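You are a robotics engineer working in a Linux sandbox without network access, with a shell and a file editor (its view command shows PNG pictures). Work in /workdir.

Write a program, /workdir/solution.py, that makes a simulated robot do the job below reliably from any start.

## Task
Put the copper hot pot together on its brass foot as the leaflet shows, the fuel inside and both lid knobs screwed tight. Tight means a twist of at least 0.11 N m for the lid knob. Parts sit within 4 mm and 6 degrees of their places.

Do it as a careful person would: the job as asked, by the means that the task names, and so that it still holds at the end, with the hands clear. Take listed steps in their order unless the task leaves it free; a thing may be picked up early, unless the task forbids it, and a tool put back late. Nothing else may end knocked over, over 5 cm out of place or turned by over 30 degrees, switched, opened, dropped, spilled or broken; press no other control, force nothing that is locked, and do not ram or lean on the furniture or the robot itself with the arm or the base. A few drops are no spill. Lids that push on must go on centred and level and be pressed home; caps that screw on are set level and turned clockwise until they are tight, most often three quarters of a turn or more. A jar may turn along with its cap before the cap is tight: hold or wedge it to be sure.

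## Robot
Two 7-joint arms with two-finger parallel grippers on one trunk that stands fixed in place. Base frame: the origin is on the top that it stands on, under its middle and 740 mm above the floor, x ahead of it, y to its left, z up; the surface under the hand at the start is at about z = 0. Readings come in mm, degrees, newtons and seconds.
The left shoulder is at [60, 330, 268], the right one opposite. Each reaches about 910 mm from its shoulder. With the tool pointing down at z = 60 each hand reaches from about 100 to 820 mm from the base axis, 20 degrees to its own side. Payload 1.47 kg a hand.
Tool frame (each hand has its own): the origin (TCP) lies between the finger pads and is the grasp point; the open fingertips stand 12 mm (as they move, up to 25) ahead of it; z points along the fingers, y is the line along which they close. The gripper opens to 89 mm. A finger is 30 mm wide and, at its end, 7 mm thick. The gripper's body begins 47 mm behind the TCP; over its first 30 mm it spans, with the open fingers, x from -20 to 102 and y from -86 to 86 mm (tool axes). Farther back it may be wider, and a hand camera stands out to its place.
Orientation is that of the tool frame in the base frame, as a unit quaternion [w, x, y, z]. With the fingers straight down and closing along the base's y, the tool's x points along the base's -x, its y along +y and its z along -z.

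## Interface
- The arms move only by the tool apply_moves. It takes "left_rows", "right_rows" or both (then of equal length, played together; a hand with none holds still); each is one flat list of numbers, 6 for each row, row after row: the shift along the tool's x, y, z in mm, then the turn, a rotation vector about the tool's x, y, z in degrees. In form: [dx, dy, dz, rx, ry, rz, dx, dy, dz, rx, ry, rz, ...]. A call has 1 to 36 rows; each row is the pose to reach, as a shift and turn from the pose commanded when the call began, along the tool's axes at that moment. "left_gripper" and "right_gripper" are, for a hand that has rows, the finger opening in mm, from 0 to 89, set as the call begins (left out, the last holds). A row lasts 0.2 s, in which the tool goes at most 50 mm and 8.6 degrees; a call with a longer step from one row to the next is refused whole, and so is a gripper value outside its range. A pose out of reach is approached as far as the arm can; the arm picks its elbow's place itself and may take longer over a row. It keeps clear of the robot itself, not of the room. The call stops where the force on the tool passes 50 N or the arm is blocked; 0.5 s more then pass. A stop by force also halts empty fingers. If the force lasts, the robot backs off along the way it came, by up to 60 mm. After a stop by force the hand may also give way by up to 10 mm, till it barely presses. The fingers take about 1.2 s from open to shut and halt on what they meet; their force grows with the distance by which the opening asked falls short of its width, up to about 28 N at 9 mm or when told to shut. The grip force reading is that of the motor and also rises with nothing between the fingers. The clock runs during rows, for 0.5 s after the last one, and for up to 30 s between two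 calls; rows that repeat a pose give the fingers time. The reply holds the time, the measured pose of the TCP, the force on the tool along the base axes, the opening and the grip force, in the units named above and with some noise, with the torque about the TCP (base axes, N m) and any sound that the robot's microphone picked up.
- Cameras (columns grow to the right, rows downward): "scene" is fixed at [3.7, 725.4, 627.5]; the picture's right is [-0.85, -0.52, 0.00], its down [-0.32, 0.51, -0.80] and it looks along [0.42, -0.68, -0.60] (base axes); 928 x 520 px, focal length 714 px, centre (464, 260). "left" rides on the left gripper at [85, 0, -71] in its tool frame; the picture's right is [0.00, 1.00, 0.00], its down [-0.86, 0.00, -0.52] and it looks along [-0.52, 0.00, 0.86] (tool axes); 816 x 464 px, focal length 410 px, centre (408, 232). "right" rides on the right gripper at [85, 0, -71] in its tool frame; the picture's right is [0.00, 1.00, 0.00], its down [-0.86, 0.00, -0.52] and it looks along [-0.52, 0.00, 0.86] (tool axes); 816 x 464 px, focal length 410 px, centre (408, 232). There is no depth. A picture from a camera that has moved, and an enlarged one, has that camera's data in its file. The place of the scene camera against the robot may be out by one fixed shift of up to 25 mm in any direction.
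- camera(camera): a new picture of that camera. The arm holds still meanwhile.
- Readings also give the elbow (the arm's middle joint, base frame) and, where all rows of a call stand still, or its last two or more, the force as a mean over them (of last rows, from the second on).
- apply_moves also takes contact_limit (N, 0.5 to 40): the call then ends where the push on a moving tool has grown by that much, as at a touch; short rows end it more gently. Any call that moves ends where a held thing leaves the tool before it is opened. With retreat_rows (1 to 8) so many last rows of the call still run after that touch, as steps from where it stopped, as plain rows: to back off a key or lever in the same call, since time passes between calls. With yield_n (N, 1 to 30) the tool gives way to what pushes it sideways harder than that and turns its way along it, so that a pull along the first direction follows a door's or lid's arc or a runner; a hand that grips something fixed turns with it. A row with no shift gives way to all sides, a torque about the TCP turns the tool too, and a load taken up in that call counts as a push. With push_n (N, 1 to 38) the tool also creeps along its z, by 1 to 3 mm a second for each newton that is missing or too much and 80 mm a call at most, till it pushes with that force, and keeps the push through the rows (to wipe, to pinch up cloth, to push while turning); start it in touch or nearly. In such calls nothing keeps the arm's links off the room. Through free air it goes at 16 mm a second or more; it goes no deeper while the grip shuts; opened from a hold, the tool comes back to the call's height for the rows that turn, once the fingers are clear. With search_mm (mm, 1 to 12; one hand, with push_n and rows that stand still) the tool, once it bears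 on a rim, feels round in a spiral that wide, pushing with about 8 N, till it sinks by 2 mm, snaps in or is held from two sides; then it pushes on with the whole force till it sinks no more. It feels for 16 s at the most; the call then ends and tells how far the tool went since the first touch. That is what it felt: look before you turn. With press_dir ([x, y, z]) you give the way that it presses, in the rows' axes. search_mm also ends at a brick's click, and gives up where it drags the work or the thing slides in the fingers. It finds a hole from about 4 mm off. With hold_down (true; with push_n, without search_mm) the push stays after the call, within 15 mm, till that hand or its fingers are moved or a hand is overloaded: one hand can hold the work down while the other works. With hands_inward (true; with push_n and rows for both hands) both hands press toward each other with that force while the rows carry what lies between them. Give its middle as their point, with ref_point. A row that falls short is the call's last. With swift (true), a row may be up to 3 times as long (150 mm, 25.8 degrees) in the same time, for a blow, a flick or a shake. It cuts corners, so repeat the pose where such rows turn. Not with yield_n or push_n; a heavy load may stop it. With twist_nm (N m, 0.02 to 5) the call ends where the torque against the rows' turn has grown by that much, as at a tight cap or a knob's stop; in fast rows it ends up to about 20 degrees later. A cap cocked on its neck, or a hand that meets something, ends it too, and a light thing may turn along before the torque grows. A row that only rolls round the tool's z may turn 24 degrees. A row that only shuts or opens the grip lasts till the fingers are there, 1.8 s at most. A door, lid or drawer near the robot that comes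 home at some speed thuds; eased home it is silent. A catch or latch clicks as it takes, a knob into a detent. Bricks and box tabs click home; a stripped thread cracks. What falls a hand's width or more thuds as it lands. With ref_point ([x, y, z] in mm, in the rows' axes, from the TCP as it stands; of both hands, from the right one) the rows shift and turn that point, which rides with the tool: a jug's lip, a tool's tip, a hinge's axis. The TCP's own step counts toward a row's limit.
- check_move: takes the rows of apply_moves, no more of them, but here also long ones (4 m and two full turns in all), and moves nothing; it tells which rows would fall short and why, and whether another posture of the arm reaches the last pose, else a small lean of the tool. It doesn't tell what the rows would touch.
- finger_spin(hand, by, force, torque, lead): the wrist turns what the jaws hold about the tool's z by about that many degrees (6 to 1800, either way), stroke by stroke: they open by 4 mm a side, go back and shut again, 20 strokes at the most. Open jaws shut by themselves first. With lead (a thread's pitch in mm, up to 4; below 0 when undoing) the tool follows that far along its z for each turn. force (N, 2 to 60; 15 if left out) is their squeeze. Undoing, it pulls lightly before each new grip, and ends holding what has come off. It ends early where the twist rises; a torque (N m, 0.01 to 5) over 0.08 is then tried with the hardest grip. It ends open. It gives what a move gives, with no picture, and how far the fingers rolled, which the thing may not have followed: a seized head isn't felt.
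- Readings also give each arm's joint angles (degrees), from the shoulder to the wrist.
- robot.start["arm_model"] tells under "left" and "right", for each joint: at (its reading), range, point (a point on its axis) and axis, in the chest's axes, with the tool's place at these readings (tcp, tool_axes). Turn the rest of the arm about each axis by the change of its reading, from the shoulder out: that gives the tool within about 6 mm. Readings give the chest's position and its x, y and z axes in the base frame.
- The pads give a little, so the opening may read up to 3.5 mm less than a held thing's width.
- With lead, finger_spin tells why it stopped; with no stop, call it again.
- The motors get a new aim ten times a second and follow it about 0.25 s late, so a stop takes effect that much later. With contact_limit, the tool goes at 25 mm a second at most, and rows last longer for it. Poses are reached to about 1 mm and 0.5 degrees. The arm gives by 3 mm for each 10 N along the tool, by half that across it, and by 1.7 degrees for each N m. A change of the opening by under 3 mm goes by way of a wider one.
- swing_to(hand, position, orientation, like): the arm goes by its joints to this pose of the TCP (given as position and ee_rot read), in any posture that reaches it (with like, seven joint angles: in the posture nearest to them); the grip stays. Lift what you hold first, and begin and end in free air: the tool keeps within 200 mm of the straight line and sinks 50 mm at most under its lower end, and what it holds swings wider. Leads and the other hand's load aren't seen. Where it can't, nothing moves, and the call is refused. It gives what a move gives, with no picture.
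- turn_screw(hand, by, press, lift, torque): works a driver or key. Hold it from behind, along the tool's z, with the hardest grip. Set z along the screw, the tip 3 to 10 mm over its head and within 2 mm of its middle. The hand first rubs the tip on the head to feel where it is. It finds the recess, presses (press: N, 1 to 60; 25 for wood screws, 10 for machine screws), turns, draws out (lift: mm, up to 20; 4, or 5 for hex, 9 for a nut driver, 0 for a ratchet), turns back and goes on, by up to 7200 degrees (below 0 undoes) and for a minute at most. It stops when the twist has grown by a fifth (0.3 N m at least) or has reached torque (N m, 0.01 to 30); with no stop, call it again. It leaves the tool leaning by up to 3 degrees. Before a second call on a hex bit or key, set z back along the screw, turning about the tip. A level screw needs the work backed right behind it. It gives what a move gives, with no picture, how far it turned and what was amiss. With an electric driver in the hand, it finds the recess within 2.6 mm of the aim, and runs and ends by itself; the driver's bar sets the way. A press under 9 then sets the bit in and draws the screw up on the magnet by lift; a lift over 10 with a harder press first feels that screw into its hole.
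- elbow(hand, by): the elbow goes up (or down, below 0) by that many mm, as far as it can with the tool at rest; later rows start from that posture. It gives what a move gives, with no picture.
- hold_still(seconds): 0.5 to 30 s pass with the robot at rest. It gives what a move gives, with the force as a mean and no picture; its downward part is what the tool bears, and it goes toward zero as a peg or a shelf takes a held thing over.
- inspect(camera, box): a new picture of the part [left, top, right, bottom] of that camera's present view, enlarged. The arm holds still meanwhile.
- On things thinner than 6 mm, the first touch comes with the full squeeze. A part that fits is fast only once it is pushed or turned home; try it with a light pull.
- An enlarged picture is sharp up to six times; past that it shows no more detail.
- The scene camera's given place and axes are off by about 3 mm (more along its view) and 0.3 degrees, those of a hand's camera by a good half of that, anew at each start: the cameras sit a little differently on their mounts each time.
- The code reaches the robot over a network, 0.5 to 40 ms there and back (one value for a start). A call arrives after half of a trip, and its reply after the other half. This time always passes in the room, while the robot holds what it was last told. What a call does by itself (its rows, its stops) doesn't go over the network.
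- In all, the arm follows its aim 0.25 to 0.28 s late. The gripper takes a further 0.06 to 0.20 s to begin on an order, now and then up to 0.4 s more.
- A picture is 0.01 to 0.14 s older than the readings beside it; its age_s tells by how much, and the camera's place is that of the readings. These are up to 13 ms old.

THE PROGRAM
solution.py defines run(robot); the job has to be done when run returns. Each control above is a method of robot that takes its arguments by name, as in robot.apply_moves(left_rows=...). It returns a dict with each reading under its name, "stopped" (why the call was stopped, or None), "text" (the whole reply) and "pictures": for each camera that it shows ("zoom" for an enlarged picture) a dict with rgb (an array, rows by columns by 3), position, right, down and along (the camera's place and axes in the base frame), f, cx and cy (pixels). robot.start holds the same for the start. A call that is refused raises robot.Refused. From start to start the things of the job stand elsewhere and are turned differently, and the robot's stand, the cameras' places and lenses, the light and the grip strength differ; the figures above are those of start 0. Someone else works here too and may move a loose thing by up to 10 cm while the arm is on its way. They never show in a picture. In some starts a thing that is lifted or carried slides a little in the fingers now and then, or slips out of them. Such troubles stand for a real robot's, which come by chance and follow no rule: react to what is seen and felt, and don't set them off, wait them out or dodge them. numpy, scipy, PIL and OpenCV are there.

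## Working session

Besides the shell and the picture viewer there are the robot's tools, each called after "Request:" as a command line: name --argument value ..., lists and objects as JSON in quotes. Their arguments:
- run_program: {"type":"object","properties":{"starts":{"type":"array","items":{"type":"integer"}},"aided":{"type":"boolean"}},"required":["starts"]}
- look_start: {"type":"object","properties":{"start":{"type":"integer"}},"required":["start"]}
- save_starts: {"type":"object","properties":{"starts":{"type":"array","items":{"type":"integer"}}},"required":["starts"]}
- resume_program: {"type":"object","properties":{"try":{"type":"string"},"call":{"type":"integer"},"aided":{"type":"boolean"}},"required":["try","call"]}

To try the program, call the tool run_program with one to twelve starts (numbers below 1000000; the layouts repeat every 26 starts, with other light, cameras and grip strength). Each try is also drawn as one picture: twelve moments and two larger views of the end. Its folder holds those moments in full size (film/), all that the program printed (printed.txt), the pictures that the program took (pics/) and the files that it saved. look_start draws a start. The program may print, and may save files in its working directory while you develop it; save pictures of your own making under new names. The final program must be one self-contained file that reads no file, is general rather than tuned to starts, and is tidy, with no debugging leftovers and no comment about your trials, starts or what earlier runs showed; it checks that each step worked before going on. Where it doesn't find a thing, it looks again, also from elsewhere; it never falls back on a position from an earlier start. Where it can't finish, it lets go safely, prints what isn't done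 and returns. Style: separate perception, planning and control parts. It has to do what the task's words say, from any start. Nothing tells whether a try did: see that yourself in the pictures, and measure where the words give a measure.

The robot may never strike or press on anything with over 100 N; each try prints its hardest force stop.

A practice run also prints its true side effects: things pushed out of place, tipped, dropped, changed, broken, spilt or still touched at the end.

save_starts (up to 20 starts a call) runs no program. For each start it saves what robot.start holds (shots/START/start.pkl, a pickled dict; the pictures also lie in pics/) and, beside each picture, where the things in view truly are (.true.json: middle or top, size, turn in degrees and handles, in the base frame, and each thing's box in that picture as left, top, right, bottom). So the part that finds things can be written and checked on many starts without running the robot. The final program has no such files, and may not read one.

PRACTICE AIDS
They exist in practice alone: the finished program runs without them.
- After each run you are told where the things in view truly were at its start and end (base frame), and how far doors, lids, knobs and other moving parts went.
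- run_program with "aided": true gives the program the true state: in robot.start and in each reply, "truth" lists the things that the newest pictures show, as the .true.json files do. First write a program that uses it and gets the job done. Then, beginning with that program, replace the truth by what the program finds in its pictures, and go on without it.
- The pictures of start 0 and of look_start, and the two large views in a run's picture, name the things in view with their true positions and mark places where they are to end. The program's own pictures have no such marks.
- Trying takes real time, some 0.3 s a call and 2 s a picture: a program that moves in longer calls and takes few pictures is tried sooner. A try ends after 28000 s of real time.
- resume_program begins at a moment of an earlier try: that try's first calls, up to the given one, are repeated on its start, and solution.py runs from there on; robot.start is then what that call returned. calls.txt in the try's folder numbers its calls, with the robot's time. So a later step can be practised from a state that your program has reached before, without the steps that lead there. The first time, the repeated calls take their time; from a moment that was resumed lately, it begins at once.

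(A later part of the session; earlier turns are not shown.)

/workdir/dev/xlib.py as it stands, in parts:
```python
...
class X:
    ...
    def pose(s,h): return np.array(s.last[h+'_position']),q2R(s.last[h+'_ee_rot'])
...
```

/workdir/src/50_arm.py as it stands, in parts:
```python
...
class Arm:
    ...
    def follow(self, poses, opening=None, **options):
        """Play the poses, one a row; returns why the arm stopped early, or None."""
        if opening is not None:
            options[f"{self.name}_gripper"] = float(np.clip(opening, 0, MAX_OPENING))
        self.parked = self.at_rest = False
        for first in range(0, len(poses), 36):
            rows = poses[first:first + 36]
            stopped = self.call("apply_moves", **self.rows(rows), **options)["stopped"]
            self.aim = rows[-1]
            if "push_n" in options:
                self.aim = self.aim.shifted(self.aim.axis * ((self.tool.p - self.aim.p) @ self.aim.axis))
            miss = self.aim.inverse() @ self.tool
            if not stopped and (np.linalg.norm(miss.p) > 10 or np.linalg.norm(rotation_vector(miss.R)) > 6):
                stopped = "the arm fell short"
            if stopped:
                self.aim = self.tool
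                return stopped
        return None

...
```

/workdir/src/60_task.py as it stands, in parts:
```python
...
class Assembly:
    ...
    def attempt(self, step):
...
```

View /workdir/runs/015_start1/film.png

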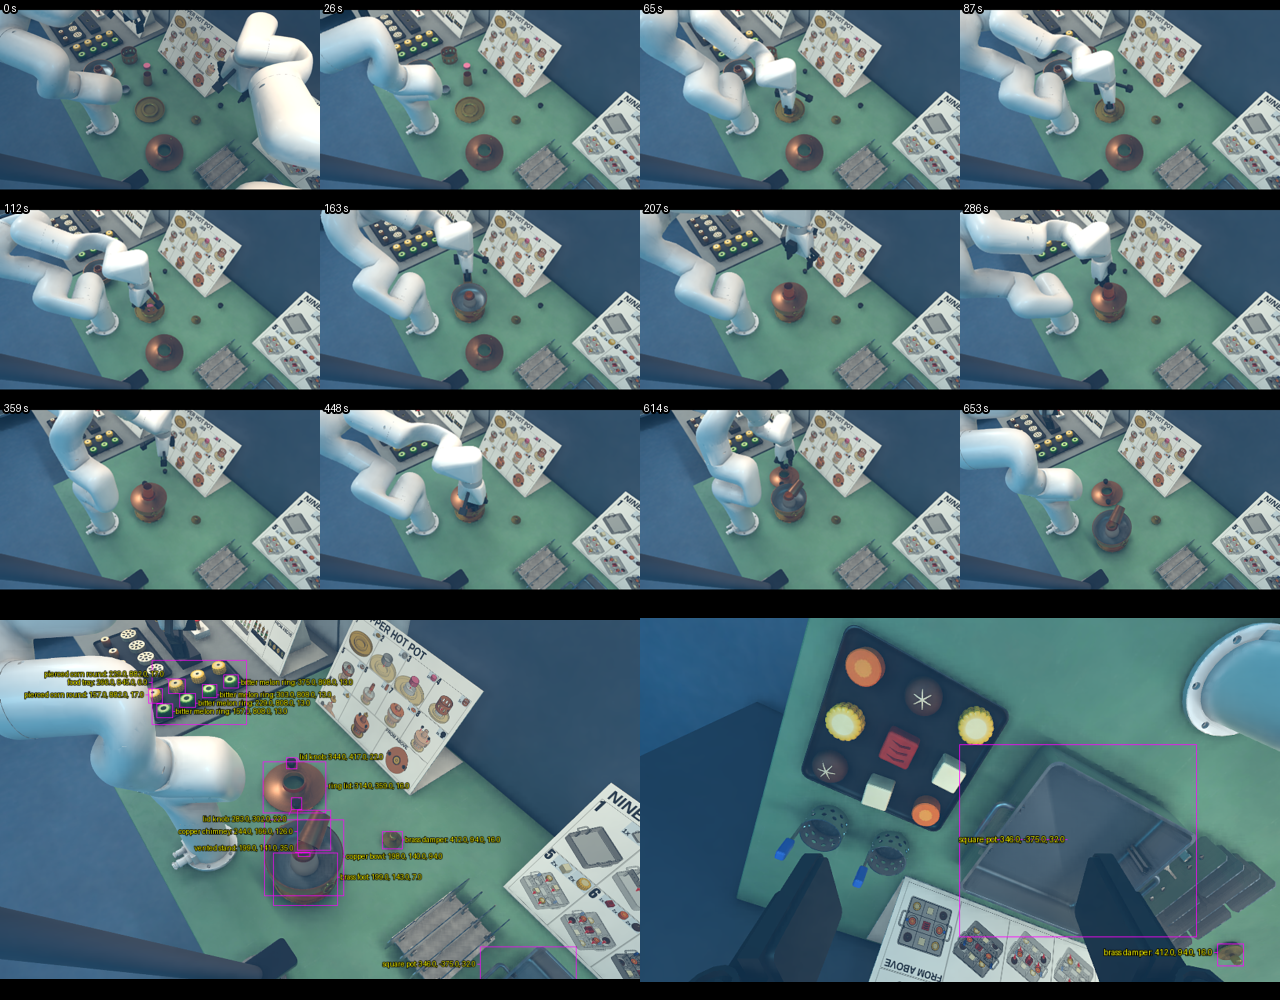

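```bash
cd /workdir && awk -F'[][]' '$2>178 && $2<380' runs/015_start1/trace.txt | cut -c1-220 | grep -v "follow<rest" | sed 's/follow<//; s/_gripper//' | head -150
```

```text
[ 178.1]   mv l 6 {'left': 89.0} -> [282.8 260.6 281.6] yaw -30 J7 8 w 89.0 F [-0.2, -1.0, 0.3] Tz -0.02   move<travel<go_and_see
[ 178.8] look 30 look_at<go_and_see<check_fitted
[ 178.8]   fit_standing 30 copper chimney guess [271.8 268.6 118. ] -> [272.1 268.6 118.7] yaw -29.9 tilt 0.2 sup 0.99 n 147 cpu 0.2
[ 178.8]   fit_standing 30 copper chimney guess [272.1 268.6 118. ] -> [271.9 269.  118. ] yaw -29.9 tilt 0.0 sup 0.97 n 147 cpu 0.1
[ 178.8] PRINT   copper chimney: 0.4 mm off, 0.6 mm high, 0.2 degrees askew; 0.99 0.97
[ 178.8] PRINT The copper chimney is fitted.
[ 178.8] plan ring lid [200.5  57.5   0. ] ('left', 'cost 0.01 best 0.01 yaw -60 lean 0 final -15 stroke 0.0', array([271.8, 268.6, 105.9]))
[ 182.2]   mv l 10 {'left': 89.0} -> [239.8  -5.4 167.1] yaw -60 J7 5 w 89.0 F [0.2, -0.3, -0.8] Tz 0.02   move<travel<go_and_see
[ 182.9] look 31 look_at<go_and_see<examine
[ 182.9]   fit_standing 31 ring lid guess [200.5  57.5   0. ] -> [201.3  56.5   0.2] yaw 0.0 tilt 0.0 sup 0.96 n 325 cpu 0.2
[ 182.9] look 32 look_at<measure_yaw<fetch
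[ 182.9]   fit_standing 32 ring lid guess [201.3  56.5   0.2] -> [201.3  56.4   0.2] yaw 0.0 tilt 0.0 sup 0.95 n 325 cpu 0.2
[ 182.9]   fit_yaw 32 ring lid guess [201.3  56.4   0.2] -> [201.3  56.4   0.2] yaw 26.7 tilt 0.0 sup 0.57 n 42 cpu 0.1
[ 182.9] plan ring lid [201.3  56.4   0.2] ('left', 'cost 0.01 best 0.01 yaw -60 lean 0 final -12 stroke 0.0', array([271.8, 268.6, 105.9]))
[ 185.6]   mv l 6 {'left': 75.0} -> [199.9  55.6  64.2] yaw -60 J7 7 w 74.8 F [-0.7, -0.2, -0.1] Tz -0.01   move<line<pick
[ 186.3] look 33 look_at<pick<attempt
[ 186.3]   fit_standing 33 ring lid guess [201.3  56.4   0.2] -> [201.   56.4   0.5] yaw 26.7 tilt 0.0 sup 0.96 n 310 cpu 0.1
[ 188.2]   mv l 6 {'contact_limit': 4} -> [200.4  55.4  41.1] yaw -60 J7 6 w 74.8 F [-0.1, -0.4, 0.9] Tz 0.0   lower<pick<attempt
[ 190.1]   mv l 1 {'left': 0.0} -> [200.4  55.7  41.6] yaw -60 J7 6 w 59.7 F [1.3, 2.1, 2.5] Tz 0.12   set_fingers<pick<attempt
[ 191.5]   mv l 4 {} -> [200.6  56.   67. ] yaw -60 J7 8 w 59.7 F [-0.2, -0.1, -3.2] Tz -0.02   move<line<rise
[ 194.7]   mv l 13 {} -> [272.9 266.2 247.4] yaw -12 J7 25 w 59.7 F [0.2, 0.4, -2.4] Tz -0.02   move<travel<seat
[ 195.4] look 34 look_at<seat<attempt
[ 195.4]   fit_held 34 ring lid guess [272.7 266.3 206.4] -> [272.6 266.2 206.2] yaw 74.7 tilt 0.2 sup 0.91 n 304 cpu 0.2
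[ 195.4]   fit_yaw 34 ring lid guess [272.6 266.2 206.2] -> [272.6 266.2 206.2] yaw 74.2 tilt 0.2 sup 0.88 n 42 cpu 0.0
[ 195.4]   fit_standing 34 copper bowl guess [271.8 268.6  55.7] -> [271.6 268.5  55.7] yaw -105.1 tilt 0.0 sup 0.95 n 40 cpu 0.1
[ 196.6]   mv l 1 {} -> [272.8 267.4 247.8] yaw -11 J7 25 w 59.7 F [-0.8, 1.0, -3.1] Tz 0.02   move<line<seat
[ 202.3]   mv l 26 {'contact_limit': 4} -> [272.9 268.8 147.6] yaw -11 J7 25 w 59.7 F [-0.1, 0.2, -1.5] Tz 0.01 stopped in row 26 (left hand): the force on the tool changed by as much as was asked; the commanded pose now
[ 203.4]   mv l 1 {'left': 73.7} -> [273.  268.8 147.7] yaw -11 J7 25 w 74.0 F [0.9, 0.3, 0.1] Tz 0.02   set_fingers<release<attempt
[ 204.4]   mv l 2 {} -> [272.2 269.1 168.8] yaw -11 J7 25 w 74.0 F [-0.8, 0.1, 0.4] Tz -0.01   move<line<rise
[ 206.6]   mv l 6 {'left': 89.0} -> [345.7 291.6 273.5] yaw 19 J7 42 w 89.0 F [0.2, -0.8, -0.3] Tz -0.02   move<travel<go_and_see
[ 207.3] look 35 look_at<go_and_see<check_fitted
[ 207.3]   fit_standing 35 ring lid guess [271.6 268.5 105.9] -> [272.6 269.  106. ] yaw 74.8 tilt 0.1 sup 0.91 n 223 cpu 0.2
[ 207.3]   fit_standing 35 ring lid guess [272.6 269.  105.9] -> [272.6 269.  105.9] yaw 74.8 tilt 0.0 sup 0.91 n 223 cpu 0.1
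[ 207.3] PRINT   ring lid: 1.1 mm off, 0.1 mm high, 0.1 degrees askew; 0.91 0.91
[ 207.3]   fit_standing 35 ring lid guess [272.6 269.  105.9] -> [272.7 269.  106.1] yaw 74.8 tilt 0.0 sup 0.90 n 223 cpu 0.1
[ 207.3]   fit_yaw 35 ring lid guess [272.7 269.  106.1] -> [272.7 269.  106.1] yaw 74.8 tilt 0.0 sup 0.81 n 43 cpu 0.1
[ 207.3] PRINT The ring lid is fitted.
[ 207.3] plan lid knob [557.3  84.3   0. ] ('left', 'cost 0.00 best 0.00 yaw 15 lean 0.0 final 115 stroke 80', array([289.7, 331.8, 115.6]))
[ 211.4]   mv l 13 {'left': 89.0} -> [569.4  91.6 117.5] yaw 15 J7 31 w 89.0 F [-0.7, -1.0, 0.5] Tz 0.0   move<travel<go_and_see
[ 212.2] look 36 look_at<go_and_see<examine
[ 212.2]   fit_standing 36 lid knob guess [557.3  84.3   0. ] -> [559.2  82.4  -0.4] yaw 0.0 tilt 0.0 sup 0.96 n 124 cpu 0.1
[ 214.0]   mv l 3 {'left': 41.0} -> [557.7  83.4  62.7] yaw 15 J7 31 w 41.2 F [-0.4, 0.5, 0.3] Tz 0.0   move<line<pick
[ 214.8] look 37 look_at<pick<attempt
[ 214.8]   fit_standing 37 lid knob guess [559.2  82.4  -0.4] -> [559.2  82.6   0.2] yaw 0.0 tilt 0.0 sup 0.88 n 131 cpu 0.1
[ 216.9]   mv l 7 {'contact_limit': 4} -> [559.7  82.7  35.3] yaw 15 J7 30 w 41.2 F [0.8, 0.8, 0.0] Tz 0.03   lower<pick<attempt
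[ 218.3]   mv l 1 {'left': 0.0} -> [559.7  82.6  35.4] yaw 15 J7 30 w 24.7 F [-0.7, 0.0, 0.6] Tz 0.01   set_fingers<pick<attempt
[ 219.6]   mv l 4 {} -> [559.   82.6  59.4] yaw 15 J7 31 w 24.7 F [-0.2, 0.6, 0.3] Tz 0.0   move<line<rise
[ 224.0]   mv l 19 {} -> [288.7 333.5 175.4] yaw 115 J7 130 w 24.7 F [0.2, 0.2, 0.2] Tz 0.0   move<travel<start_knob
[ 224.8] look 38 start_knob<attempt<<lambda>
[ 224.8]   fit_standing 38 ring lid guess [272.7 269.  106.1] -> [272.5 268.7 106.1] yaw 74.8 tilt 0.0 sup 0.94 n 132 cpu 0.2
[ 224.8] look 39 start_knob<attempt<<lambda>
[ 224.8]   fit_held 39 lid knob guess [288.8 332.8 140.2] -> [288.6 333.3 140.6] yaw 99.8 tilt 1.2 sup 0.92 n 118 cpu 0.2
[ 224.8]   fit_yaw 39 ring lid guess [272.5 268.7 106.1] -> [272.5 268.7 106.1] yaw 74.5 tilt 0.0 sup 0.86 n 22 cpu 0.0
[ 226.0]   mv l 1 {} -> [290.1 331.7 163.4] yaw 115 J7 130 w 24.7 F [-0.2, 0.0, -0.8] Tz 0.04   move<line<settle
[ 227.5]   mv l 1 {} -> [289.9 331.7 162.4] yaw 115 J7 130 w 24.7 F [0.2, -0.8, -0.3] Tz 0.01   move<line<settle
[ 231.2]   mv l 12 {'push_n': 6} -> [290.5 331.9 152.6] yaw 115 J7 130 w 24.7 F [-2.7, -1.7, 6.2] Tz -0.06   start_knob<attempt<<lambda>
[ 234.0]   mv l 11 {'push_n': 2, 'twist_nm': 0.07} -> [291.4 331.9 152.5] yaw 35 J7 60 w 24.7 F [-2.0, -0.7, 3.4] Tz 0.05   screw_knob<attempt<<lambda>
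[ 235.1]   mv l 1 {'left': 33.0} -> [291.3 332.  151.5] yaw 35 J7 60 w 32.7 F [-0.6, -0.7, 0.4] Tz -0.03   set_fingers<screw_knob<attempt
[ 236.8]   mv l 5 {'swift': True} -> [291.7 331.7 150.6] yaw 115 J7 128 w 32.7 F [-0.3, -0.3, -0.9] Tz 0.01   move<screw_knob<attempt
[ 237.9]   mv l 1 {'left': 0.0} -> [291.6 331.5 150.7] yaw 115 J7 129 w 24.2 F [-2.1, -0.6, 0.7] Tz 0.05   set_fingers<screw_knob<attempt
[ 240.7]   mv l 11 {'push_n': 2, 'twist_nm': 0.07} -> [291.3 331.8 150.5] yaw 35 J7 59 w 24.2 F [-2.8, -0.5, 3.3] Tz 0.0   screw_knob<attempt<<lambda>
[ 241.8]   mv l 1 {'left': 33.0} -> [291.1 331.6 149.3] yaw 35 J7 59 w 33.2 F [-0.2, 0.5, -0.5] Tz 0.05   set_fingers<screw_knob<attempt
[ 243.6]   mv l 6 {'swift': True} -> [291.1 331.4 150.1] yaw 115 J7 127 w 33.2 F [0.3, 0.6, -0.5] Tz 0.02   move<screw_knob<attempt
[ 245.0]   mv l 1 {'left': 0.0} -> [291.1 331.5 150. ] yaw 115 J7 126 w 24.9 F [0.4, 1.1, -0.1] Tz 0.0   set_fingers<screw_knob<attempt
[ 247.7]   mv l 11 {'push_n': 2, 'twist_nm': 0.07} -> [291.1 331.6 149.9] yaw 35 J7 57 w 24.9 F [-0.5, 0.8, -0.2] Tz -0.03   screw_knob<attempt<<lambda>
[ 248.7]   mv l 1 {'left': 33.0} -> [291.1 331.6 149.9] yaw 35 J7 57 w 33.2 F [0.2, 0.0, 0.4] Tz 0.04   set_fingers<screw_knob<attempt
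[ 250.2]   mv l 5 {'swift': True} -> [290.8 331.5 151.4] yaw 115 J7 124 w 33.2 F [-0.1, 0.1, -1.9] Tz -0.01   move<screw_knob<attempt
[ 251.4]   mv l 1 {'left': 0.0} -> [290.9 331.5 151.6] yaw 115 J7 124 w 24.6 F [0.8, 0.5, -0.1] Tz 0.05   set_fingers<screw_knob<attempt
[ 254.2]   mv l 11 {'push_n': 2, 'twist_nm': 0.07} -> [291.  331.7 151.4] yaw 35 J7 55 w 24.6 F [-0.8, -0.5, 2.8] Tz 0.02   screw_knob<attempt<<lambda>
[ 255.1]   mv l 1 {'left': 33.0} -> [291.  331.8 150. ] yaw 35 J7 55 w 32.8 F [0.2, 0.3, -0.9] Tz -0.01   set_fingers<screw_knob<attempt
[ 256.7]   mv l 5 {'swift': True} -> [290.8 331.8 150.5] yaw 115 J7 122 w 32.8 F [0.0, 0.5, 0.0] Tz 0.03   move<screw_knob<attempt
[ 258.0]   mv l 1 {'left': 0.0} -> [290.8 331.6 150.5] yaw 115 J7 122 w 24.7 F [-0.6, -0.1, -0.1] Tz 0.02   set_fingers<screw_knob<attempt
[ 260.8]   mv l 11 {'push_n': 2, 'twist_nm': 0.07} -> [290.9 331.6 150.3] yaw 35 J7 53 w 24.7 F [-1.4, 0.2, 3.5] Tz 0.01   screw_knob<attempt<<lambda>
[ 261.9]   mv l 1 {'left': 33.0} -> [290.7 331.5 149.2] yaw 35 J7 53 w 33.6 F [0.3, 0.0, -0.3] Tz -0.02   set_fingers<screw_knob<attempt
[ 263.7]   mv l 6 {'swift': True} -> [290.3 331.7 150.8] yaw 115 J7 121 w 33.6 F [0.8, -0.5, 0.0] Tz 0.01   move<screw_knob<attempt
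[ 264.9]   mv l 1 {'left': 0.0} -> [290.3 331.7 150.8] yaw 115 J7 120 w 24.6 F [0.7, 0.2, 0.0] Tz 0.01   set_fingers<screw_knob<attempt
[ 267.6]   mv l 11 {'push_n': 2, 'twist_nm': 0.07} -> [290.2 332.  150.6] yaw 35 J7 52 w 24.6 F [0.1, -0.2, -0.3] Tz 0.02   screw_knob<attempt<<lambda>
[ 269.1]   mv l 1 {'left': 33.0} -> [290.2 332.  150.5] yaw 35 J7 52 w 32.5 F [-0.3, -0.4, 0.4] Tz -0.02   set_fingers<screw_knob<attempt
[ 270.6]   mv l 5 {'swift': True} -> [290.1 331.3 149.2] yaw 115 J7 119 w 32.5 F [-0.2, 0.9, 0.0] Tz 0.01   move<screw_knob<attempt
[ 272.0]   mv l 1 {'left': 0.0} -> [290.1 331.3 149.3] yaw 115 J7 119 w 24.9 F [0.0, 0.9, -0.2] Tz -0.02   set_fingers<screw_knob<attempt
[ 274.8]   mv l 11 {'push_n': 2, 'twist_nm': 0.07} -> [290.2 330.8 149.1] yaw 35 J7 51 w 24.9 F [0.4, 1.4, 3.8] Tz -0.02   screw_knob<attempt<<lambda>
[ 275.7]   mv l 1 {'left': 33.0} -> [290.2 331.  148.1] yaw 35 J7 51 w 33.0 F [-0.6, 0.0, -0.7] Tz 0.02   set_fingers<screw_knob<attempt
[ 277.5]   mv l 5 {'swift': True} -> [288.7 330.1 150.3] yaw 115 J7 117 w 33.0 F [1.0, -0.3, 0.0] Tz 0.03   move<screw_knob<attempt
[ 278.8]   mv l 1 {'left': 0.0} -> [289.  330.2 150.5] yaw 115 J7 117 w 24.9 F [1.3, 0.1, 0.9] Tz -0.01   set_fingers<screw_knob<attempt
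[ 281.6]   mv l 11 {'push_n': 2, 'twist_nm': 0.07} -> [288.6 330.5 150.4] yaw 35 J7 48 w 24.9 F [0.0, 0.0, 1.1] Tz 0.03   screw_knob<attempt<<lambda>
[ 282.8]   mv l 1 {'left': 33.0} -> [288.6 330.5 150.3] yaw 35 J7 48 w 32.2 F [0.4, 0.1, 0.1] Tz 0.02   set_fingers<screw_knob<attempt
[ 284.5]   mv l 5 {'swift': True} -> [288.2 329.9 151.3] yaw 115 J7 116 w 32.2 F [-0.5, -0.7, 0.0] Tz 0.0   move<screw_knob<attempt
[ 285.7]   mv l 1 {'left': 0.0} -> [288.4 330.  151.4] yaw 115 J7 116 w 24.8 F [1.9, -0.4, 0.1] Tz -0.03   set_fingers<screw_knob<attempt
[ 288.4]   mv l 11 {'push_n': 2, 'twist_nm': 0.07} -> [288.7 330.2 151.2] yaw 35 J7 48 w 24.8 F [-0.6, 0.5, 2.0] Tz 0.0   screw_knob<attempt<<lambda>
[ 289.4]   mv l 1 {'left': 33.0} -> [288.6 330.2 150. ] yaw 35 J7 48 w 32.3 F [0.4, 0.0, -0.1] Tz -0.01   set_fingers<screw_knob<attempt
[ 291.0]   mv l 5 {'swift': True} -> [288.2 329.8 149.7] yaw 115 J7 115 w 32.3 F [0.5, 0.2, -0.1] Tz 0.01   move<screw_knob<attempt
[ 292.1]   mv l 1 {'left': 0.0} -> [288.4 330.  149.7] yaw 115 J7 114 w 24.7 F [0.9, 0.8, 1.1] Tz 0.0   set_fingers<screw_knob<attempt
[ 294.9]   mv l 11 {'push_n': 2, 'twist_nm': 0.07} -> [288.5 330.1 149.6] yaw 35 J7 46 w 24.7 F [-1.0, 0.5, 0.4] Tz 0.0   screw_knob<attempt<<lambda>
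[ 296.0]   mv l 1 {'left': 33.0} -> [288.5 330.1 149.6] yaw 35 J7 46 w 32.1 F [-0.9, -0.2, 0.4] Tz 0.01   set_fingers<screw_knob<attempt
[ 297.9]   mv l 6 {'swift': True} -> [288.  329.2 150.7] yaw 115 J7 113 w 32.1 F [0.1, 0.6, 0.0] Tz 0.02   move<screw_knob<attempt
[ 299.2]   mv l 1 {'left': 0.0} -> [288.1 329.3 150.7] yaw 115 J7 113 w 24.3 F [-0.9, 0.8, 0.0] Tz -0.03   set_fingers<screw_knob<attempt
[ 302.0]   mv l 11 {'push_n': 2, 'twist_nm': 0.07} -> [288.3 329.3 150.5] yaw 35 J7 45 w 24.3 F [1.2, -1.4, -0.1] Tz 0.02   screw_knob<attempt<<lambda>
[ 303.0]   mv l 1 {'left': 33.0} -> [288.4 329.2 150.5] yaw 35 J7 45 w 32.6 F [0.7, 0.6, -0.6] Tz -0.01   set_fingers<screw_knob<attempt
[ 304.5]   mv l 5 {'swift': True} -> [289.8 329.2 151.9] yaw 115 J7 112 w 32.6 F [-0.3, -0.2, 0.6] Tz -0.04   move<screw_knob<attempt
[ 305.7]   mv l 1 {'left': 0.0} -> [289.9 328.9 151.7] yaw 115 J7 112 w 24.7 F [-1.4, -0.7, 0.3] Tz 0.06   set_fingers<screw_knob<attempt
[ 311.6]   mv l 27 {'push_n': 2, 'twist_nm': 0.07} -> [290.  328.9 151.5] yaw 35 J7 44 w 24.7 F [0.7, -0.8, 2.5] Tz 0.01   screw_knob<attempt<<lambda>
[ 312.8]   mv l 1 {'left': 33.0} -> [289.4 328.7 150.5] yaw 35 J7 44 w 33.0 F [0.4, -0.4, 0.4] Tz -0.03   set_fingers<screw_knob<attempt
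[ 314.4]   mv l 5 {'swift': True} -> [289.4 328.8 150.6] yaw 115 J7 111 w 33.0 F [0.0, -0.8, -1.0] Tz 0.02   move<screw_knob<attempt
[ 315.6]   mv l 1 {'left': 0.0} -> [289.9 328.8 150.9] yaw 115 J7 111 w 24.6 F [1.1, 0.5, 0.8] Tz 0.02   set_fingers<screw_knob<attempt
[ 321.6]   mv l 27 {'push_n': 2, 'twist_nm': 0.07} -> [289.8 328.9 150.7] yaw 35 J7 43 w 24.6 F [-1.5, 0.5, 2.7] Tz 0.02   screw_knob<attempt<<lambda>
[ 323.1]   mv l 1 {'left': 33.0} -> [290.  329.  150.1] yaw 35 J7 43 w 32.6 F [-0.3, 0.1, 0.2] Tz 0.0   set_fingers<screw_knob<attempt
[ 324.6]   mv l 5 {'swift': True} -> [290.2 327.8 149.8] yaw 115 J7 110 w 32.6 F [0.2, -1.0, 0.0] Tz 0.01   move<screw_knob<attempt
[ 325.8]   mv l 1 {'left': 0.0} -> [290.3 327.9 149.8] yaw 115 J7 110 w 24.9 F [0.3, 1.1, -0.4] Tz 0.0   set_fingers<screw_knob<attempt
[ 328.2]   mv l 27 {'push_n': 2, 'twist_nm': 0.07} -> [290.4 328.1 149.8] yaw 91 J7 90 w 24.9 F [0.1, -0.2, 1.2] Tz 0.02 stopped in row 9 (left hand): the torque grew by the amount asked; the commanded pose is now the me
[ 329.0]   mv l 1 {} -> [290.4 328.1 149.8] yaw 91 J7 90 w 24.9 F [0.0, 0.4, -0.6] Tz 0.08   twist<screw_knob<attempt
[ 329.7]   mv l 1 {} -> [290.5 328.1 149.8] yaw 91 J7 90 w 24.9 F [-0.3, 0.6, -0.1] Tz 0.01   twist<screw_knob<attempt
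[ 330.5]   mv l 1 {} -> [290.5 328.1 149.8] yaw 91 J7 90 w 24.9 F [-0.8, 0.6, 0.9] Tz 0.04   twist<screw_knob<attempt
[ 331.2]   mv l 1 {} -> [290.5 328.1 149.8] yaw 91 J7 90 w 24.9 F [-0.6, -0.1, 0.0] Tz 0.02   twist<screw_knob<attempt
[ 332.2]   mv l 2 {} -> [291.  328.1 149.7] yaw 86 J7 86 w 24.9 F [2.0, 0.7, -0.5] Tz 0.13   screw_knob<attempt<<lambda>
[ 332.9]   mv l 1 {} -> [291.  328.1 149.7] yaw 86 J7 86 w 24.9 F [1.7, -1.1, 0.1] Tz 0.07   twist<screw_knob<attempt
[ 333.7]   mv l 1 {} -> [291.  328.1 149.7] yaw 86 J7 86 w 24.9 F [1.1, -0.1, 1.1] Tz 0.09   twist<screw_knob<attempt
[ 334.4]   mv l 1 {} -> [291.  328.1 149.7] yaw 86 J7 86 w 24.9 F [1.2, -0.2, 0.0] Tz 0.06   twist<screw_knob<attempt
[ 335.2]   mv l 1 {} -> [291.  328.1 149.7] yaw 86 J7 86 w 24.9 F [1.1, 0.1, 0.0] Tz 0.06   twist<screw_knob<attempt
[ 336.2]   mv l 2 {} -> [291.  328.6 149.6] yaw 81 J7 82 w 24.9 F [0.5, -0.2, 2.2] Tz 0.11   screw_knob<attempt<<lambda>
[ 336.9]   mv l 1 {} -> [291.  328.6 149.6] yaw 81 J7 82 w 24.9 F [3.0, -1.6, 2.1] Tz 0.13   twist<screw_knob<attempt
[ 337.7]   mv l 1 {} -> [291.  328.6 149.6] yaw 81 J7 82 w 24.9 F [1.9, -0.4, 2.7] Tz 0.14   twist<screw_knob<attempt
[ 338.4]   mv l 1 {} -> [291.  328.6 149.6] yaw 81 J7 82 w 24.9 F [1.8, -0.7, 2.4] Tz 0.17   twist<screw_knob<attempt
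[ 339.2]   mv l 1 {} -> [290.9 328.7 149.7] yaw 81 J7 82 w 24.9 F [2.7, -1.1, 3.1] Tz 0.14   twist<screw_knob<attempt
[ 340.1]   mv l 2 {} -> [290.7 328.8 149.7] yaw 79 J7 79 w 24.9 F [-0.1, -0.7, 0.0] Tz 0.15   screw_knob<attempt<<lambda>
[ 340.9]   mv l 1 {} -> [290.7 328.8 149.7] yaw 79 J7 79 w 24.9 F [-0.1, -0.7, -0.3] Tz 0.13   twist<screw_knob<attempt
[ 341.6]   mv l 1 {} -> [290.8 328.8 149.7] yaw 79 J7 79 w 24.9 F [-1.1, -0.9, 1.1] Tz 0.07   twist<screw_knob<attempt
[ 342.4]   mv l 1 {} -> [290.8 328.8 149.7] yaw 79 J7 79 w 24.9 F [0.5, -0.5, 0.0] Tz 0.11   twist<screw_knob<attempt
[ 343.1]   mv l 1 {} -> [290.8 328.8 149.7] yaw 78 J7 79 w 24.9 F [-0.4, -0.5, 0.2] Tz 0.1   twist<screw_knob<attempt
[ 344.1]   mv l 2 {} -> [289.2 328.7 150.4] yaw 74 J7 75 w 24.9 F [2.6, -0.1, 0.1] Tz 0.19   screw_knob<attempt<<lambda>
[ 344.9]   mv l 1 {} -> [289.2 328.7 150.4] yaw 74 J7 75 w 24.9 F [3.3, 0.4, 0.5] Tz 0.2   twist<screw_knob<attempt
[ 345.6]   mv l 1 {} -> [289.2 328.7 150.4] yaw 74 J7 75 w 24.9 F [2.9, 0.1, -0.5] Tz 0.18   twist<screw_knob<attempt
[ 346.4]   mv l 1 {} -> [289.2 328.7 150.3] yaw 74 J7 75 w 24.9 F [1.8, -0.9, 0.3] Tz 0.16   twist<screw_knob<attempt
[ 347.1]   mv l 1 {} -> [289.1 328.7 150.3] yaw 74 J7 75 w 24.9 F [2.3, -0.9, 0.0] Tz 0.17   twist<screw_knob<attempt
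[ 348.5]   mv l 4 {} -> [289.6 328.3 149.4] yaw 76 J7 77 w 24.9 F [-1.8, 0.0, 0.5] Tz -0.1   screw_knob<attempt<<lambda>
[ 349.6]   mv l 1 {'left': 38.9} -> [289.6 328.3 149.4] yaw 77 J7 77 w 38.4 F [-0.3, -0.2, 1.0] Tz 0.03   set_fingers<release<attempt
[ 350.8]   mv l 3 {} -> [289.  328.8 174.9] yaw 77 J7 77 w 38.7 F [-0.1, -0.4, -0.2] Tz -0.01   move<line<rise
[ 352.9]   mv l 4 {'left': 89.0} -> [291.1 340.3 231.1] yaw 77 J7 75 w 88.6 F [0.8, -0.1, -0.7] Tz 0.06   move<travel<go_and_see
[ 353.7] look 40 look_at<go_and_see<check_fitted
[ 353.7] look 41 check_fitted<attempt<<lambda>
[ 353.7]   fit_standing 41 ring lid guess [272.5 268.7 106.1] -> [269.  267.9 106.1] yaw 74.5 tilt 0.0 sup 0.82 n 219 cpu 0.2
[ 353.7]   fit_standing 40 lid knob guess [286.4 330.5 115.6] -> [290.  329.3 115. ] yaw 61.6 tilt 0.3 sup 0.88 n 119 cpu 0.2
[ 353.7]   fit_standing 40 lid knob guess [290.  329.3 115.6] -> [290.  329.6 115.6] yaw 61.6 tilt 0.0 sup 0.87 n 119 cpu 0.1
[ 353.7] PRINT   lid knob: 3.8 mm off, -0.6 mm high, 0.3 degrees askew; 0.88 0.87
[ 353.7] PRINT Setback: the lid knob does not sit right.
[ 355.6]   mv l 4 {} -> [293.  341.7 290.2] yaw 77 J7 76 w 88.6 F [0.4, -0.4, -0.4] Tz -0.02   recover<persist<build
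[ 355.6] plan lid knob [473.7 420.3   0. ] ('left', 'cost 0.23 best 0.23 yaw 150 lean 0.0 final 294 stroke 80', array([251.6, 205.3, 115.6]))
[ 359.0]   mv l 13 {'left': 89.0} -> [462.3 428.9 115.6] yaw 150 J7 136 w 88.6 F [-0.1, -1.0, -0.3] Tz 0.02   move<travel<go_and_see
[ 359.8] look 42 look_at<go_and_see<examine
[ 359.8]   fit_standing 42 lid knob guess [473.7 420.3   0. ] -> [473.4 420.9  -0.5] yaw 0.0 tilt 0.0 sup 0.93 n 127 cpu 0.2
[ 361.6]   mv l 3 {'left': 41.0} -> [472.9 420.7  63.1] yaw 150 J7 138 w 40.8 F [-0.1, 0.2, 0.2] Tz -0.01   move<line<pick
```

```bash
cd /workdir && cat > tv.sh <<'E'
#!/bin/sh
# ./tv.sh run t0 t1
awk -F'[][]' -v a=$2 -v b=$3 '$2>=a && $2<=b' runs/$1/trace.txt | grep -v "follow<rest\|twist<" | sed 's/follow<//; s/_gripper//; s/; the commanded pose.*one//; s/<attempt.*//; s/the force on the tool changed by as much as was asked/TOUCH/; s/ cpu.*//; s/  */ /g' | cut -c1-${4:-190}
E
chmod +x tv.sh; ./tv.sh 015_start0 97 165; ./tv.sh 015_start0 196 245
```

```text
[ 97.0] look 16 look_at<go_and_see<check_fitted
[ 97.0] fit_standing 16 fuel tablet guess [190.9 56.4 9. ] -> [189.6 56.7 10.1] yaw -44.9 tilt 0.4 sup 1.00 n 63
[ 97.0] fit_standing 16 fuel tablet guess [189.6 56.7 9. ] -> [190.2 56.8 9. ] yaw -44.9 tilt 0.0 sup 0.94 n 63
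[ 97.0] PRINT fuel tablet: 1.4 mm off, 1.1 mm high, 0.4 degrees askew; 1.00 0.94
[ 97.0] PRINT The fuel tablet is fitted.
[ 97.0] plan vented stand [455.5 331.5 0. ] ('left', 'cost 0.01 best 0.01 yaw -105 lean 0 final -165 stroke 0.0', array([190.3, 57.4, 6. ]))
[ 101.3] mv l 13 {'left': 89.0} -> [453.8 320.1 152.2] yaw 255 J7 -102 w 88.8 F [1.0, -0.6, 0.6] Tz 0.03 move<travel<go_and_see
[ 102.0] look 17 look_at<go_and_see<examine
[ 102.0] fit_standing 17 vented stand guess [455.5 331.5 0. ] -> [452.4 333.1 1.1] yaw 0.0 tilt 0.0 sup 1.00 n 240
[ 103.4] mv l 3 {'left': 21.0} -> [410.9 343.2 95.1] yaw 255 J7 -106 w 20.6 F [-0.1, -0.3, 0.0] Tz 0.03 move<line<pick
[ 104.1] look 18 look_at<pick
[ 104.1] fit_standing 18 vented stand guess [452.4 333.1 1.1] -> [452.7 333.4 0.5] yaw 0.0 tilt 0.0 sup 0.98 n 194
[ 106.3] mv l 7 {'contact_limit': 4} -> [411.2 343.9 66. ] yaw 255 J7 -107 w 20.4 F [0.5, 0.6, -0.1] Tz -0.01 lower<pick
[ 107.6] mv l 1 {'left': 0.0} -> [411.1 343.9 65.9] yaw 255 J7 -107 w 5.2 F [-0.7, 0.1, -0.8] Tz -0.05 set_fingers<pick
[ 108.9] mv l 4 {} -> [411.9 344.7 92.1] yaw 255 J7 -106 w 5.2 F [-0.5, 0.3, -2.5] Tz 0.02 move<line<rise
[ 111.2] mv l 13 {} -> [315.2 171.4 149.3] yaw 223 J7 -108 w 0.1 F [-0.2, 0.1, -0.4] Tz 0.02 stopped in row 9 (left hand): the held thing left the tool move<travel<seat
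[ 111.2] PRINT Setback: stopped in row 9 (left hand): the held thing left the tool.
[ 112.3] mv l 1 {'left': 14.1} -> [315.4 171.6 149.3] yaw 223 J7 -108 w 14.1 F [-0.3, -0.5, 0.1] Tz 0.01 set_fingers<recover<persist
[ 113.7] mv l 4 {} -> [316.8 172.1 210.2] yaw 223 J7 -108 w 14.1 F [0.3, -0.1, 0.5] Tz -0.01 recover<persist<build
[ 113.7] plan vented stand [345.6 141. 0. ] ('left', 'cost 0.47 best 0.47 yaw -120 lean 0 final -150 stroke 0.0', array([190.3, 57.4, 6. ]))
[ 117.0] mv l 5 {'left': 89.0} -> [341. 129.7 149.5] yaw 240 J7 -89 w 88.7 F [-0.7, 0.0, 0.7] Tz 0.01 move<travel<go_and_see
[ 117.7] look 19 look_at<go_and_see<examine
[ 117.7] fit_standing 19 vented stand guess [345.6 141. 0. ] -> [362.7 144.5 -3.4] yaw 0.0 tilt 0.0 sup 0.13 n 220
[ 117.7] PRINT The vented stand is not where it was.
[ 119.8] mv l 6 {'left': 89.0} -> [238.3 79.6 272.9] yaw 210 J7 -104 w 88.7 F [-0.8, -0.1, 0.2] Tz -0.02 move<travel<search_views
[ 120.5] look 20 search_views<search<fetch
[ 123.3] mv l 10 {'left': 89.0} -> [434.6 277.7 150.5] yaw 240 J7 -110 w 88.7 F [-0.2, -0.7, 0.7] Tz 0.02 move<travel<go_and_see
[ 124.0] look 21 look_at<go_and_see<examine
[ 124.0] fit_standing 21 vented stand guess [441. 285.5 0. ] -> [441.5 284.5 1.1] yaw 0.0 tilt 0.0 sup 1.00 n 240
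[ 124.0] plan vented stand [441.5 284.5 1.1] ('left', 'cost 0.01 best 0.01 yaw -120 lean 0 final -180 stroke 0.0', array([190.3, 57.4, 6. ]))
[ 125.9] mv l 3 {'left': 89.0} -> [435.3 274.4 151.4] yaw 240 J7 -110 w 88.7 F [0.6, -0.1, 0.4] Tz 0.0 move<travel<go_and_see
[ 126.6] look 22 look_at<go_and_see<examine
[ 126.6] fit_standing 22 vented stand guess [441.5 284.5 1.1] -> [441.4 284.8 1. ] yaw 0.0 tilt 0.0 sup 1.00 n 240
[ 128.5] mv l 3 {'left': 21.0} -> [402.8 306.1 96.2] yaw 240 J7 -114 w 20.9 F [-0.3, 0.2, 0.0] Tz 0.01 move<line<pick
[ 129.2] look 23 look_at<pick
[ 129.2] fit_standing 23 vented stand guess [441.4 284.8 1. ] -> [441.4 284.9 0.8] yaw 0.0 tilt 0.0 sup 1.00 n 198
[ 131.4] mv l 7 {'contact_limit': 4} -> [403.9 305.6 66.4] yaw 240 J7 -114 w 20.9 F [-0.6, -0.1, 0.2] Tz -0.01 lower<pick
[ 132.7] mv l 1 {'left': 0.0} -> [403.8 305.7 66.3] yaw 240 J7 -114 w 5.3 F [0.2, -1.2, 0.5] Tz 0.08 set_fingers<pick
[ 134.1] mv l 4 {} -> [404.4 305.6 92.2] yaw 240 J7 -114 w 0.0 F [0.0, 0.1, 0.5] Tz 0.0 move<line<rise
[ 134.8] mv l 11 {} -> [405.1 305.9 92.7] yaw 240 J7 -114 w 0.0 F [1.3, 0.4, -0.2] Tz 0.0 stopped in row 1 (left hand): the held thing left the tool move<travel<seat
[ 134.8] PRINT Setback: stopped in row 1 (left hand): the held thing left the tool.
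[ 135.9] mv l 1 {'left': 14.0} -> [404.4 306. 92.3] yaw 240 J7 -114 w 14.1 F [0.5, 0.5, 0.1] Tz -0.03 set_fingers<recover<persist
[ 137.2] mv l 4 {} -> [405. 305.7 152.1] yaw 240 J7 -113 w 14.1 F [0.4, -0.2, 0.1] Tz -0.01 recover<persist<build
[ 137.2] plan vented stand [442.5 285.1 0. ] ('left', 'cost 0.01 best 0.01 yaw -120 lean 0 final -180 stroke 0.0', array([190.3, 57.4, 6. ]))
[ 140.3] mv l 4 {'left': 89.0} -> [435.2 273. 149.3] yaw 240 J7 -110 w 89.0 F [0.1, -0.1, 0.3] Tz -0.03 move<travel<go_and_see
[ 141.1] look 24 look_at<go_and_see<examine
[ 141.1] fit_standing 24 vented stand guess [442.5 285.1 0. ] -> [441.7 283.1 1.1] yaw 0.0 tilt 0.0 sup 1.00 n 240
[ 143.0] mv l 3 {'left': 21.0} -> [404.2 304.9 94.4] yaw 240 J7 -113 w 20.8 F [0.3, -0.5, -0.1] Tz 0.01 move<line<pick
[ 143.7] look 25 look_at<pick
[ 143.7] fit_standing 25 vented stand guess [441.7 283.1 1.1] -> [441.8 283.2 0.8] yaw 0.0 tilt 0.0 sup 1.00 n 195
[ 145.9] mv l 7 {'contact_limit': 4} -> [403.9 305.5 66.3] yaw 240 J7 -114 w 20.8 F [0.9, -0.3, 0.0] Tz -0.01 lower<pick
[ 147.2] mv l 1 {'left': 0.0} -> [404.1 305.5 66.4] yaw 240 J7 -115 w 5.0 F [0.1, -0.6, -0.6] Tz -0.01 set_fingers<pick
[ 148.6] mv l 4 {} -> [404.3 305.6 91.8] yaw 240 J7 -114 w 5.0 F [-0.2, 0.8, -1.9] Tz -0.02 move<line<rise
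[ 151.3] mv l 11 {} -> [188.9 99. 111.9] yaw 180 J7 -126 w 5.0 F [0.3, -0.4, -1.9] Tz -0.03 move<travel<seat
[ 152.1] look 26 look_at<seat
[ 152.1] fit_held 26 vented stand guess [189. 56.6 45.5] -> [189.1 56.4 45.1] yaw -59.8 tilt 0.5 sup 0.90 n 178
[ 152.1] fit_standing 26 brass foot guess [190.3 57.4 0. ] -> [190.1 57. 0. ] yaw 0.0 tilt 0.0 sup 0.92 n 202
[ 153.3] mv l 1 {} -> [189.7 99.9 111.3] yaw 180 J7 -127 w 5.0 F [-0.6, 0.3, -2.5] Tz 0.01 move<line<seat
[ 156.7] mv l 14 {'contact_limit': 4} -> [190.4 101.2 72.5] yaw 180 J7 -127 w 5.0 F [0.5, 0.1, -1.2] Tz -0.01 stopped in row 14 (left hand): TOUCH; the commanded pose now lies on the row's l
[ 157.8] mv l 1 {'left': 19.0} -> [190.5 101.1 72.6] yaw 180 J7 -127 w 18.9 F [0.9, -0.1, 0.3] Tz 0.02 set_fingers<release
[ 158.9] mv l 3 {} -> [190.4 101.5 98.5] yaw 180 J7 -127 w 18.9 F [0.0, -0.4, -0.1] Tz 0.06 move<line<rise
[ 161.3] mv l 4 {'left': 89.0} -> [176.8 57.8 157.8] yaw 180 J7 -121 w 89.1 F [-0.1, -0.2, -0.4] Tz -0.03 move<travel<go_and_see
[ 162.0] look 27 look_at<go_and_see<check_fitted
[ 162.0] fit_standing 27 vented stand guess [190.1 57. 6. ] -> [190.1 57.6 7.1] yaw -60.3 tilt 0.1 sup 0.95 n 240
[ 162.0] fit_standing 27 vented stand guess [190.1 57.6 6. ] -> [190.5 57.6 6. ] yaw -60.3 tilt 0.0 sup 0.60 n 240
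[ 162.0] PRINT vented stand: 0.6 mm off, 1.1 mm high, 0.1 degrees askew; 0.95 0.60
[ 162.0] PRINT The vented stand is fitted.
[ 162.0] plan copper bowl [289. 280. 0.] ('left', 'cost 0.03 best 0.03 yaw -135 lean 0 final -180 stroke 0.0', array([190.5, 57.6, 56. ]))
[ 164.9] mv l 8 {'left': 89.0} -> [233.7 229. 210.1] yaw 225 J7 -106 w 89.1 F [0.0, -0.7, 0.0] Tz -0.02 move<travel<go_and_see
[ 196.3] look 34 look_at<go_and_see<measure_yaw
[ 196.3] fit_standing 34 copper bowl guess [190.9 58.3 56. ] -> [191.1 58. 56.1] yaw 15.0 tilt 0.0 sup 0.98 n 398
[ 196.3] fit_yaw 34 copper bowl guess [191.1 58. 56.1] -> [191.1 58. 56.1] yaw 15.0 tilt 0.0 sup 0.71 n 48
[ 196.3] PRINT The copper bowl is fitted.
[ 196.3] plan copper chimney [349.5 124. 0. ] ('left', 'cost 0.01 best 0.01 yaw 0 lean 0 final -30 stroke 0.0', array([191.1, 58. , 118.4]))
[ 198.9] mv l 6 {'left': 89.0} -> [363.7 124.6 162.6] yaw 0 J7 18 w 88.7 F [-0.3, 0.0, -0.6] Tz 0.01 move<travel<go_and_see
[ 199.7] look 35 look_at<go_and_see<examine
[ 199.7] fit_standing 35 copper chimney guess [349.5 124. 0. ] -> [339.7 107.3 0.8] yaw 0.0 tilt 0.0 sup 0.16 n 148
[ 199.7] PRINT The copper chimney is not where it was.
[ 201.8] mv l 7 {'left': 89.0} -> [466.3 91.3 270.9] yaw -15 J7 15 w 88.7 F [-0.8, -0.1, -0.4] Tz -0.01 move<travel<search_views
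[ 202.6] look 36 search_views<search<fetch
[ 206.2] mv l 14 {'left': 89.0} -> [316.8 6.3 270.8] yaw 255 J7 -65 w 88.7 F [-0.3, 0.1, 0.4] Tz 0.0 move<travel<search_views
[ 206.9] look 37 search_views<search<fetch
[ 208.8] mv l 5 {'left': 89.0} -> [294.5 54.3 161.8] yaw 240 J7 -85 w 88.7 F [-0.6, -0.2, -1.0] Tz 0.0 move<travel<go_and_see
[ 209.5] look 38 look_at<go_and_see<examine
[ 209.5] fit_standing 38 copper chimney guess [301.5 66.5 0. ] -> [302.3 65.9 0.7] yaw 0.0 tilt 0.0 sup 0.99 n 147
[ 209.5] plan copper chimney [302.3 65.9 0.7] ('left', 'cost 0.03 best 0.03 yaw -165 lean 0 final -180 stroke 0.0', array([191.1, 58. , 118.4]))
[ 212.3] mv l 8 {'left': 89.0} -> [290.2 62.2 162.5] yaw 195 J7 -128 w 88.7 F [0.1, -0.4, -0.6] Tz 0.01 move<travel<go_and_see
[ 213.0] look 39 look_at<go_and_see<examine
[ 213.0] fit_standing 39 copper chimney guess [302.3 65.9 0.7] -> [301.9 66.1 0.8] yaw 0.0 tilt 0.0 sup 1.00 n 78
[ 214.4] mv l 3 {'left': 58.5} -> [301.4 66.1 106.6] yaw 195 J7 -126 w 58.1 F [0.0, 0.3, -0.1] Tz 0.0 move<line<pick
[ 215.1] look 40 look_at<pick
[ 215.1] fit_standing 40 copper chimney guess [301.9 66.1 0.8] -> [302. 65.9 0.8] yaw 0.0 tilt 0.0 sup 0.95 n 56
[ 217.3] mv l 7 {'contact_limit': 4} -> [301.7 66.3 77.3] yaw 195 J7 -123 w 58.1 F [0.1, 0.1, 0.4] Tz 0.01 lower<pick
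[ 219.1] mv l 1 {'left': 0.0} -> [301.7 66.3 77.3] yaw 195 J7 -123 w 42.6 F [0.6, 0.2, -0.8] Tz 0.0 set_fingers<pick
[ 220.4] mv l 4 {} -> [301.9 65.5 102.4] yaw 195 J7 -125 w 42.6 F [0.3, -0.9, -1.5] Tz -0.03 move<line<rise
[ 222.3] mv l 8 {} -> [236.9 54.9 223.8] yaw 186 J7 -133 w 0.0 F [1.0, 0.0, -0.1] Tz 0.0 stopped in row 7 (left hand): the held thing left the tool move<travel<seat
[ 222.3] PRINT Setback: stopped in row 7 (left hand): the held thing left the tool.
[ 223.4] mv l 1 {'left': 14.0} -> [238.2 55.8 223.3] yaw 187 J7 -133 w 13.9 F [0.1, -0.9, -0.7] Tz -0.01 set_fingers<recover<persist
[ 224.8] mv l 4 {} -> [238. 56.2 282.5] yaw 187 J7 -132 w 13.9 F [-0.3, 0.2, -0.6] Tz 0.01 recover<persist<build
[ 224.8] plan copper chimney [237.6 54.6 0. ] ('left', 'cost 5.01 best 5.01 yaw -105 lean 0 final -105 stroke 0.0', array([191.1, 58. , 118.4]))
[ 229.1] mv l 11 {'left': 89.0} -> [235. 43.3 161.3] yaw 255 J7 -71 w 88.3 F [-0.2, -0.2, 0.2] Tz 0.01 move<travel<go_and_see
[ 229.8] look 41 look_at<go_and_see<examine
[ 229.8] fit_standing 41 copper chimney guess [237.6 54.6 0. ] -> [237.2 61.2 1.5] yaw 0.0 tilt 0.0 sup 0.18 n 89
[ 229.8] PRINT The copper chimney is not where it was.
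[ 232.3] mv l 9 {'left': 89.0} -> [132.7 -5.2 271.3] yaw 210 J7 -96 w 88.3 F [0.2, -0.8, 0.1] Tz 0.03 move<travel<search_views
[ 233.1] look 42 search_views<search<fetch
[ 236.6] mv l 14 {'left': 89.0} -> [298.9 -51. 272. ] yaw -60 J7 -20 w 88.3 F [-0.5, -0.8, -0.3] Tz -0.01 move<travel<search_views
[ 237.4] look 43 search_views<search<fetch
[ 239.2] mv l 5 {'left': 89.0} -> [362.3 -58.5 162.7] yaw -75 J7 -41 w 88.3 F [-0.2, -0.1, -0.4] Tz 0.0 move<travel<go_and_see
[ 240.0] look 44 look_at<go_and_see<examine
[ 240.0] fit_standing 44 copper chimney guess [356.5 -46.5 0. ] -> [339.4 -28.3 -2.3] yaw 0.0 tilt 0.0 sup 0.18 n 148
[ 241.6] mv l 4 {'left': 89.0} -> [338. -32.9 161.1] yaw -90 J7 -48 w 88.3 F [0.8, 0.4, -0.1] Tz 0.03 move<travel<go_and_see
[ 242.3] look 45 look_at<go_and_see<examine
[ 242.3] fit_standing 45 copper chimney guess [337. -19. 0.] -> [340.9 -21.3 -0.4] yaw 0.0 tilt 0.0 sup 0.18 n 147
```

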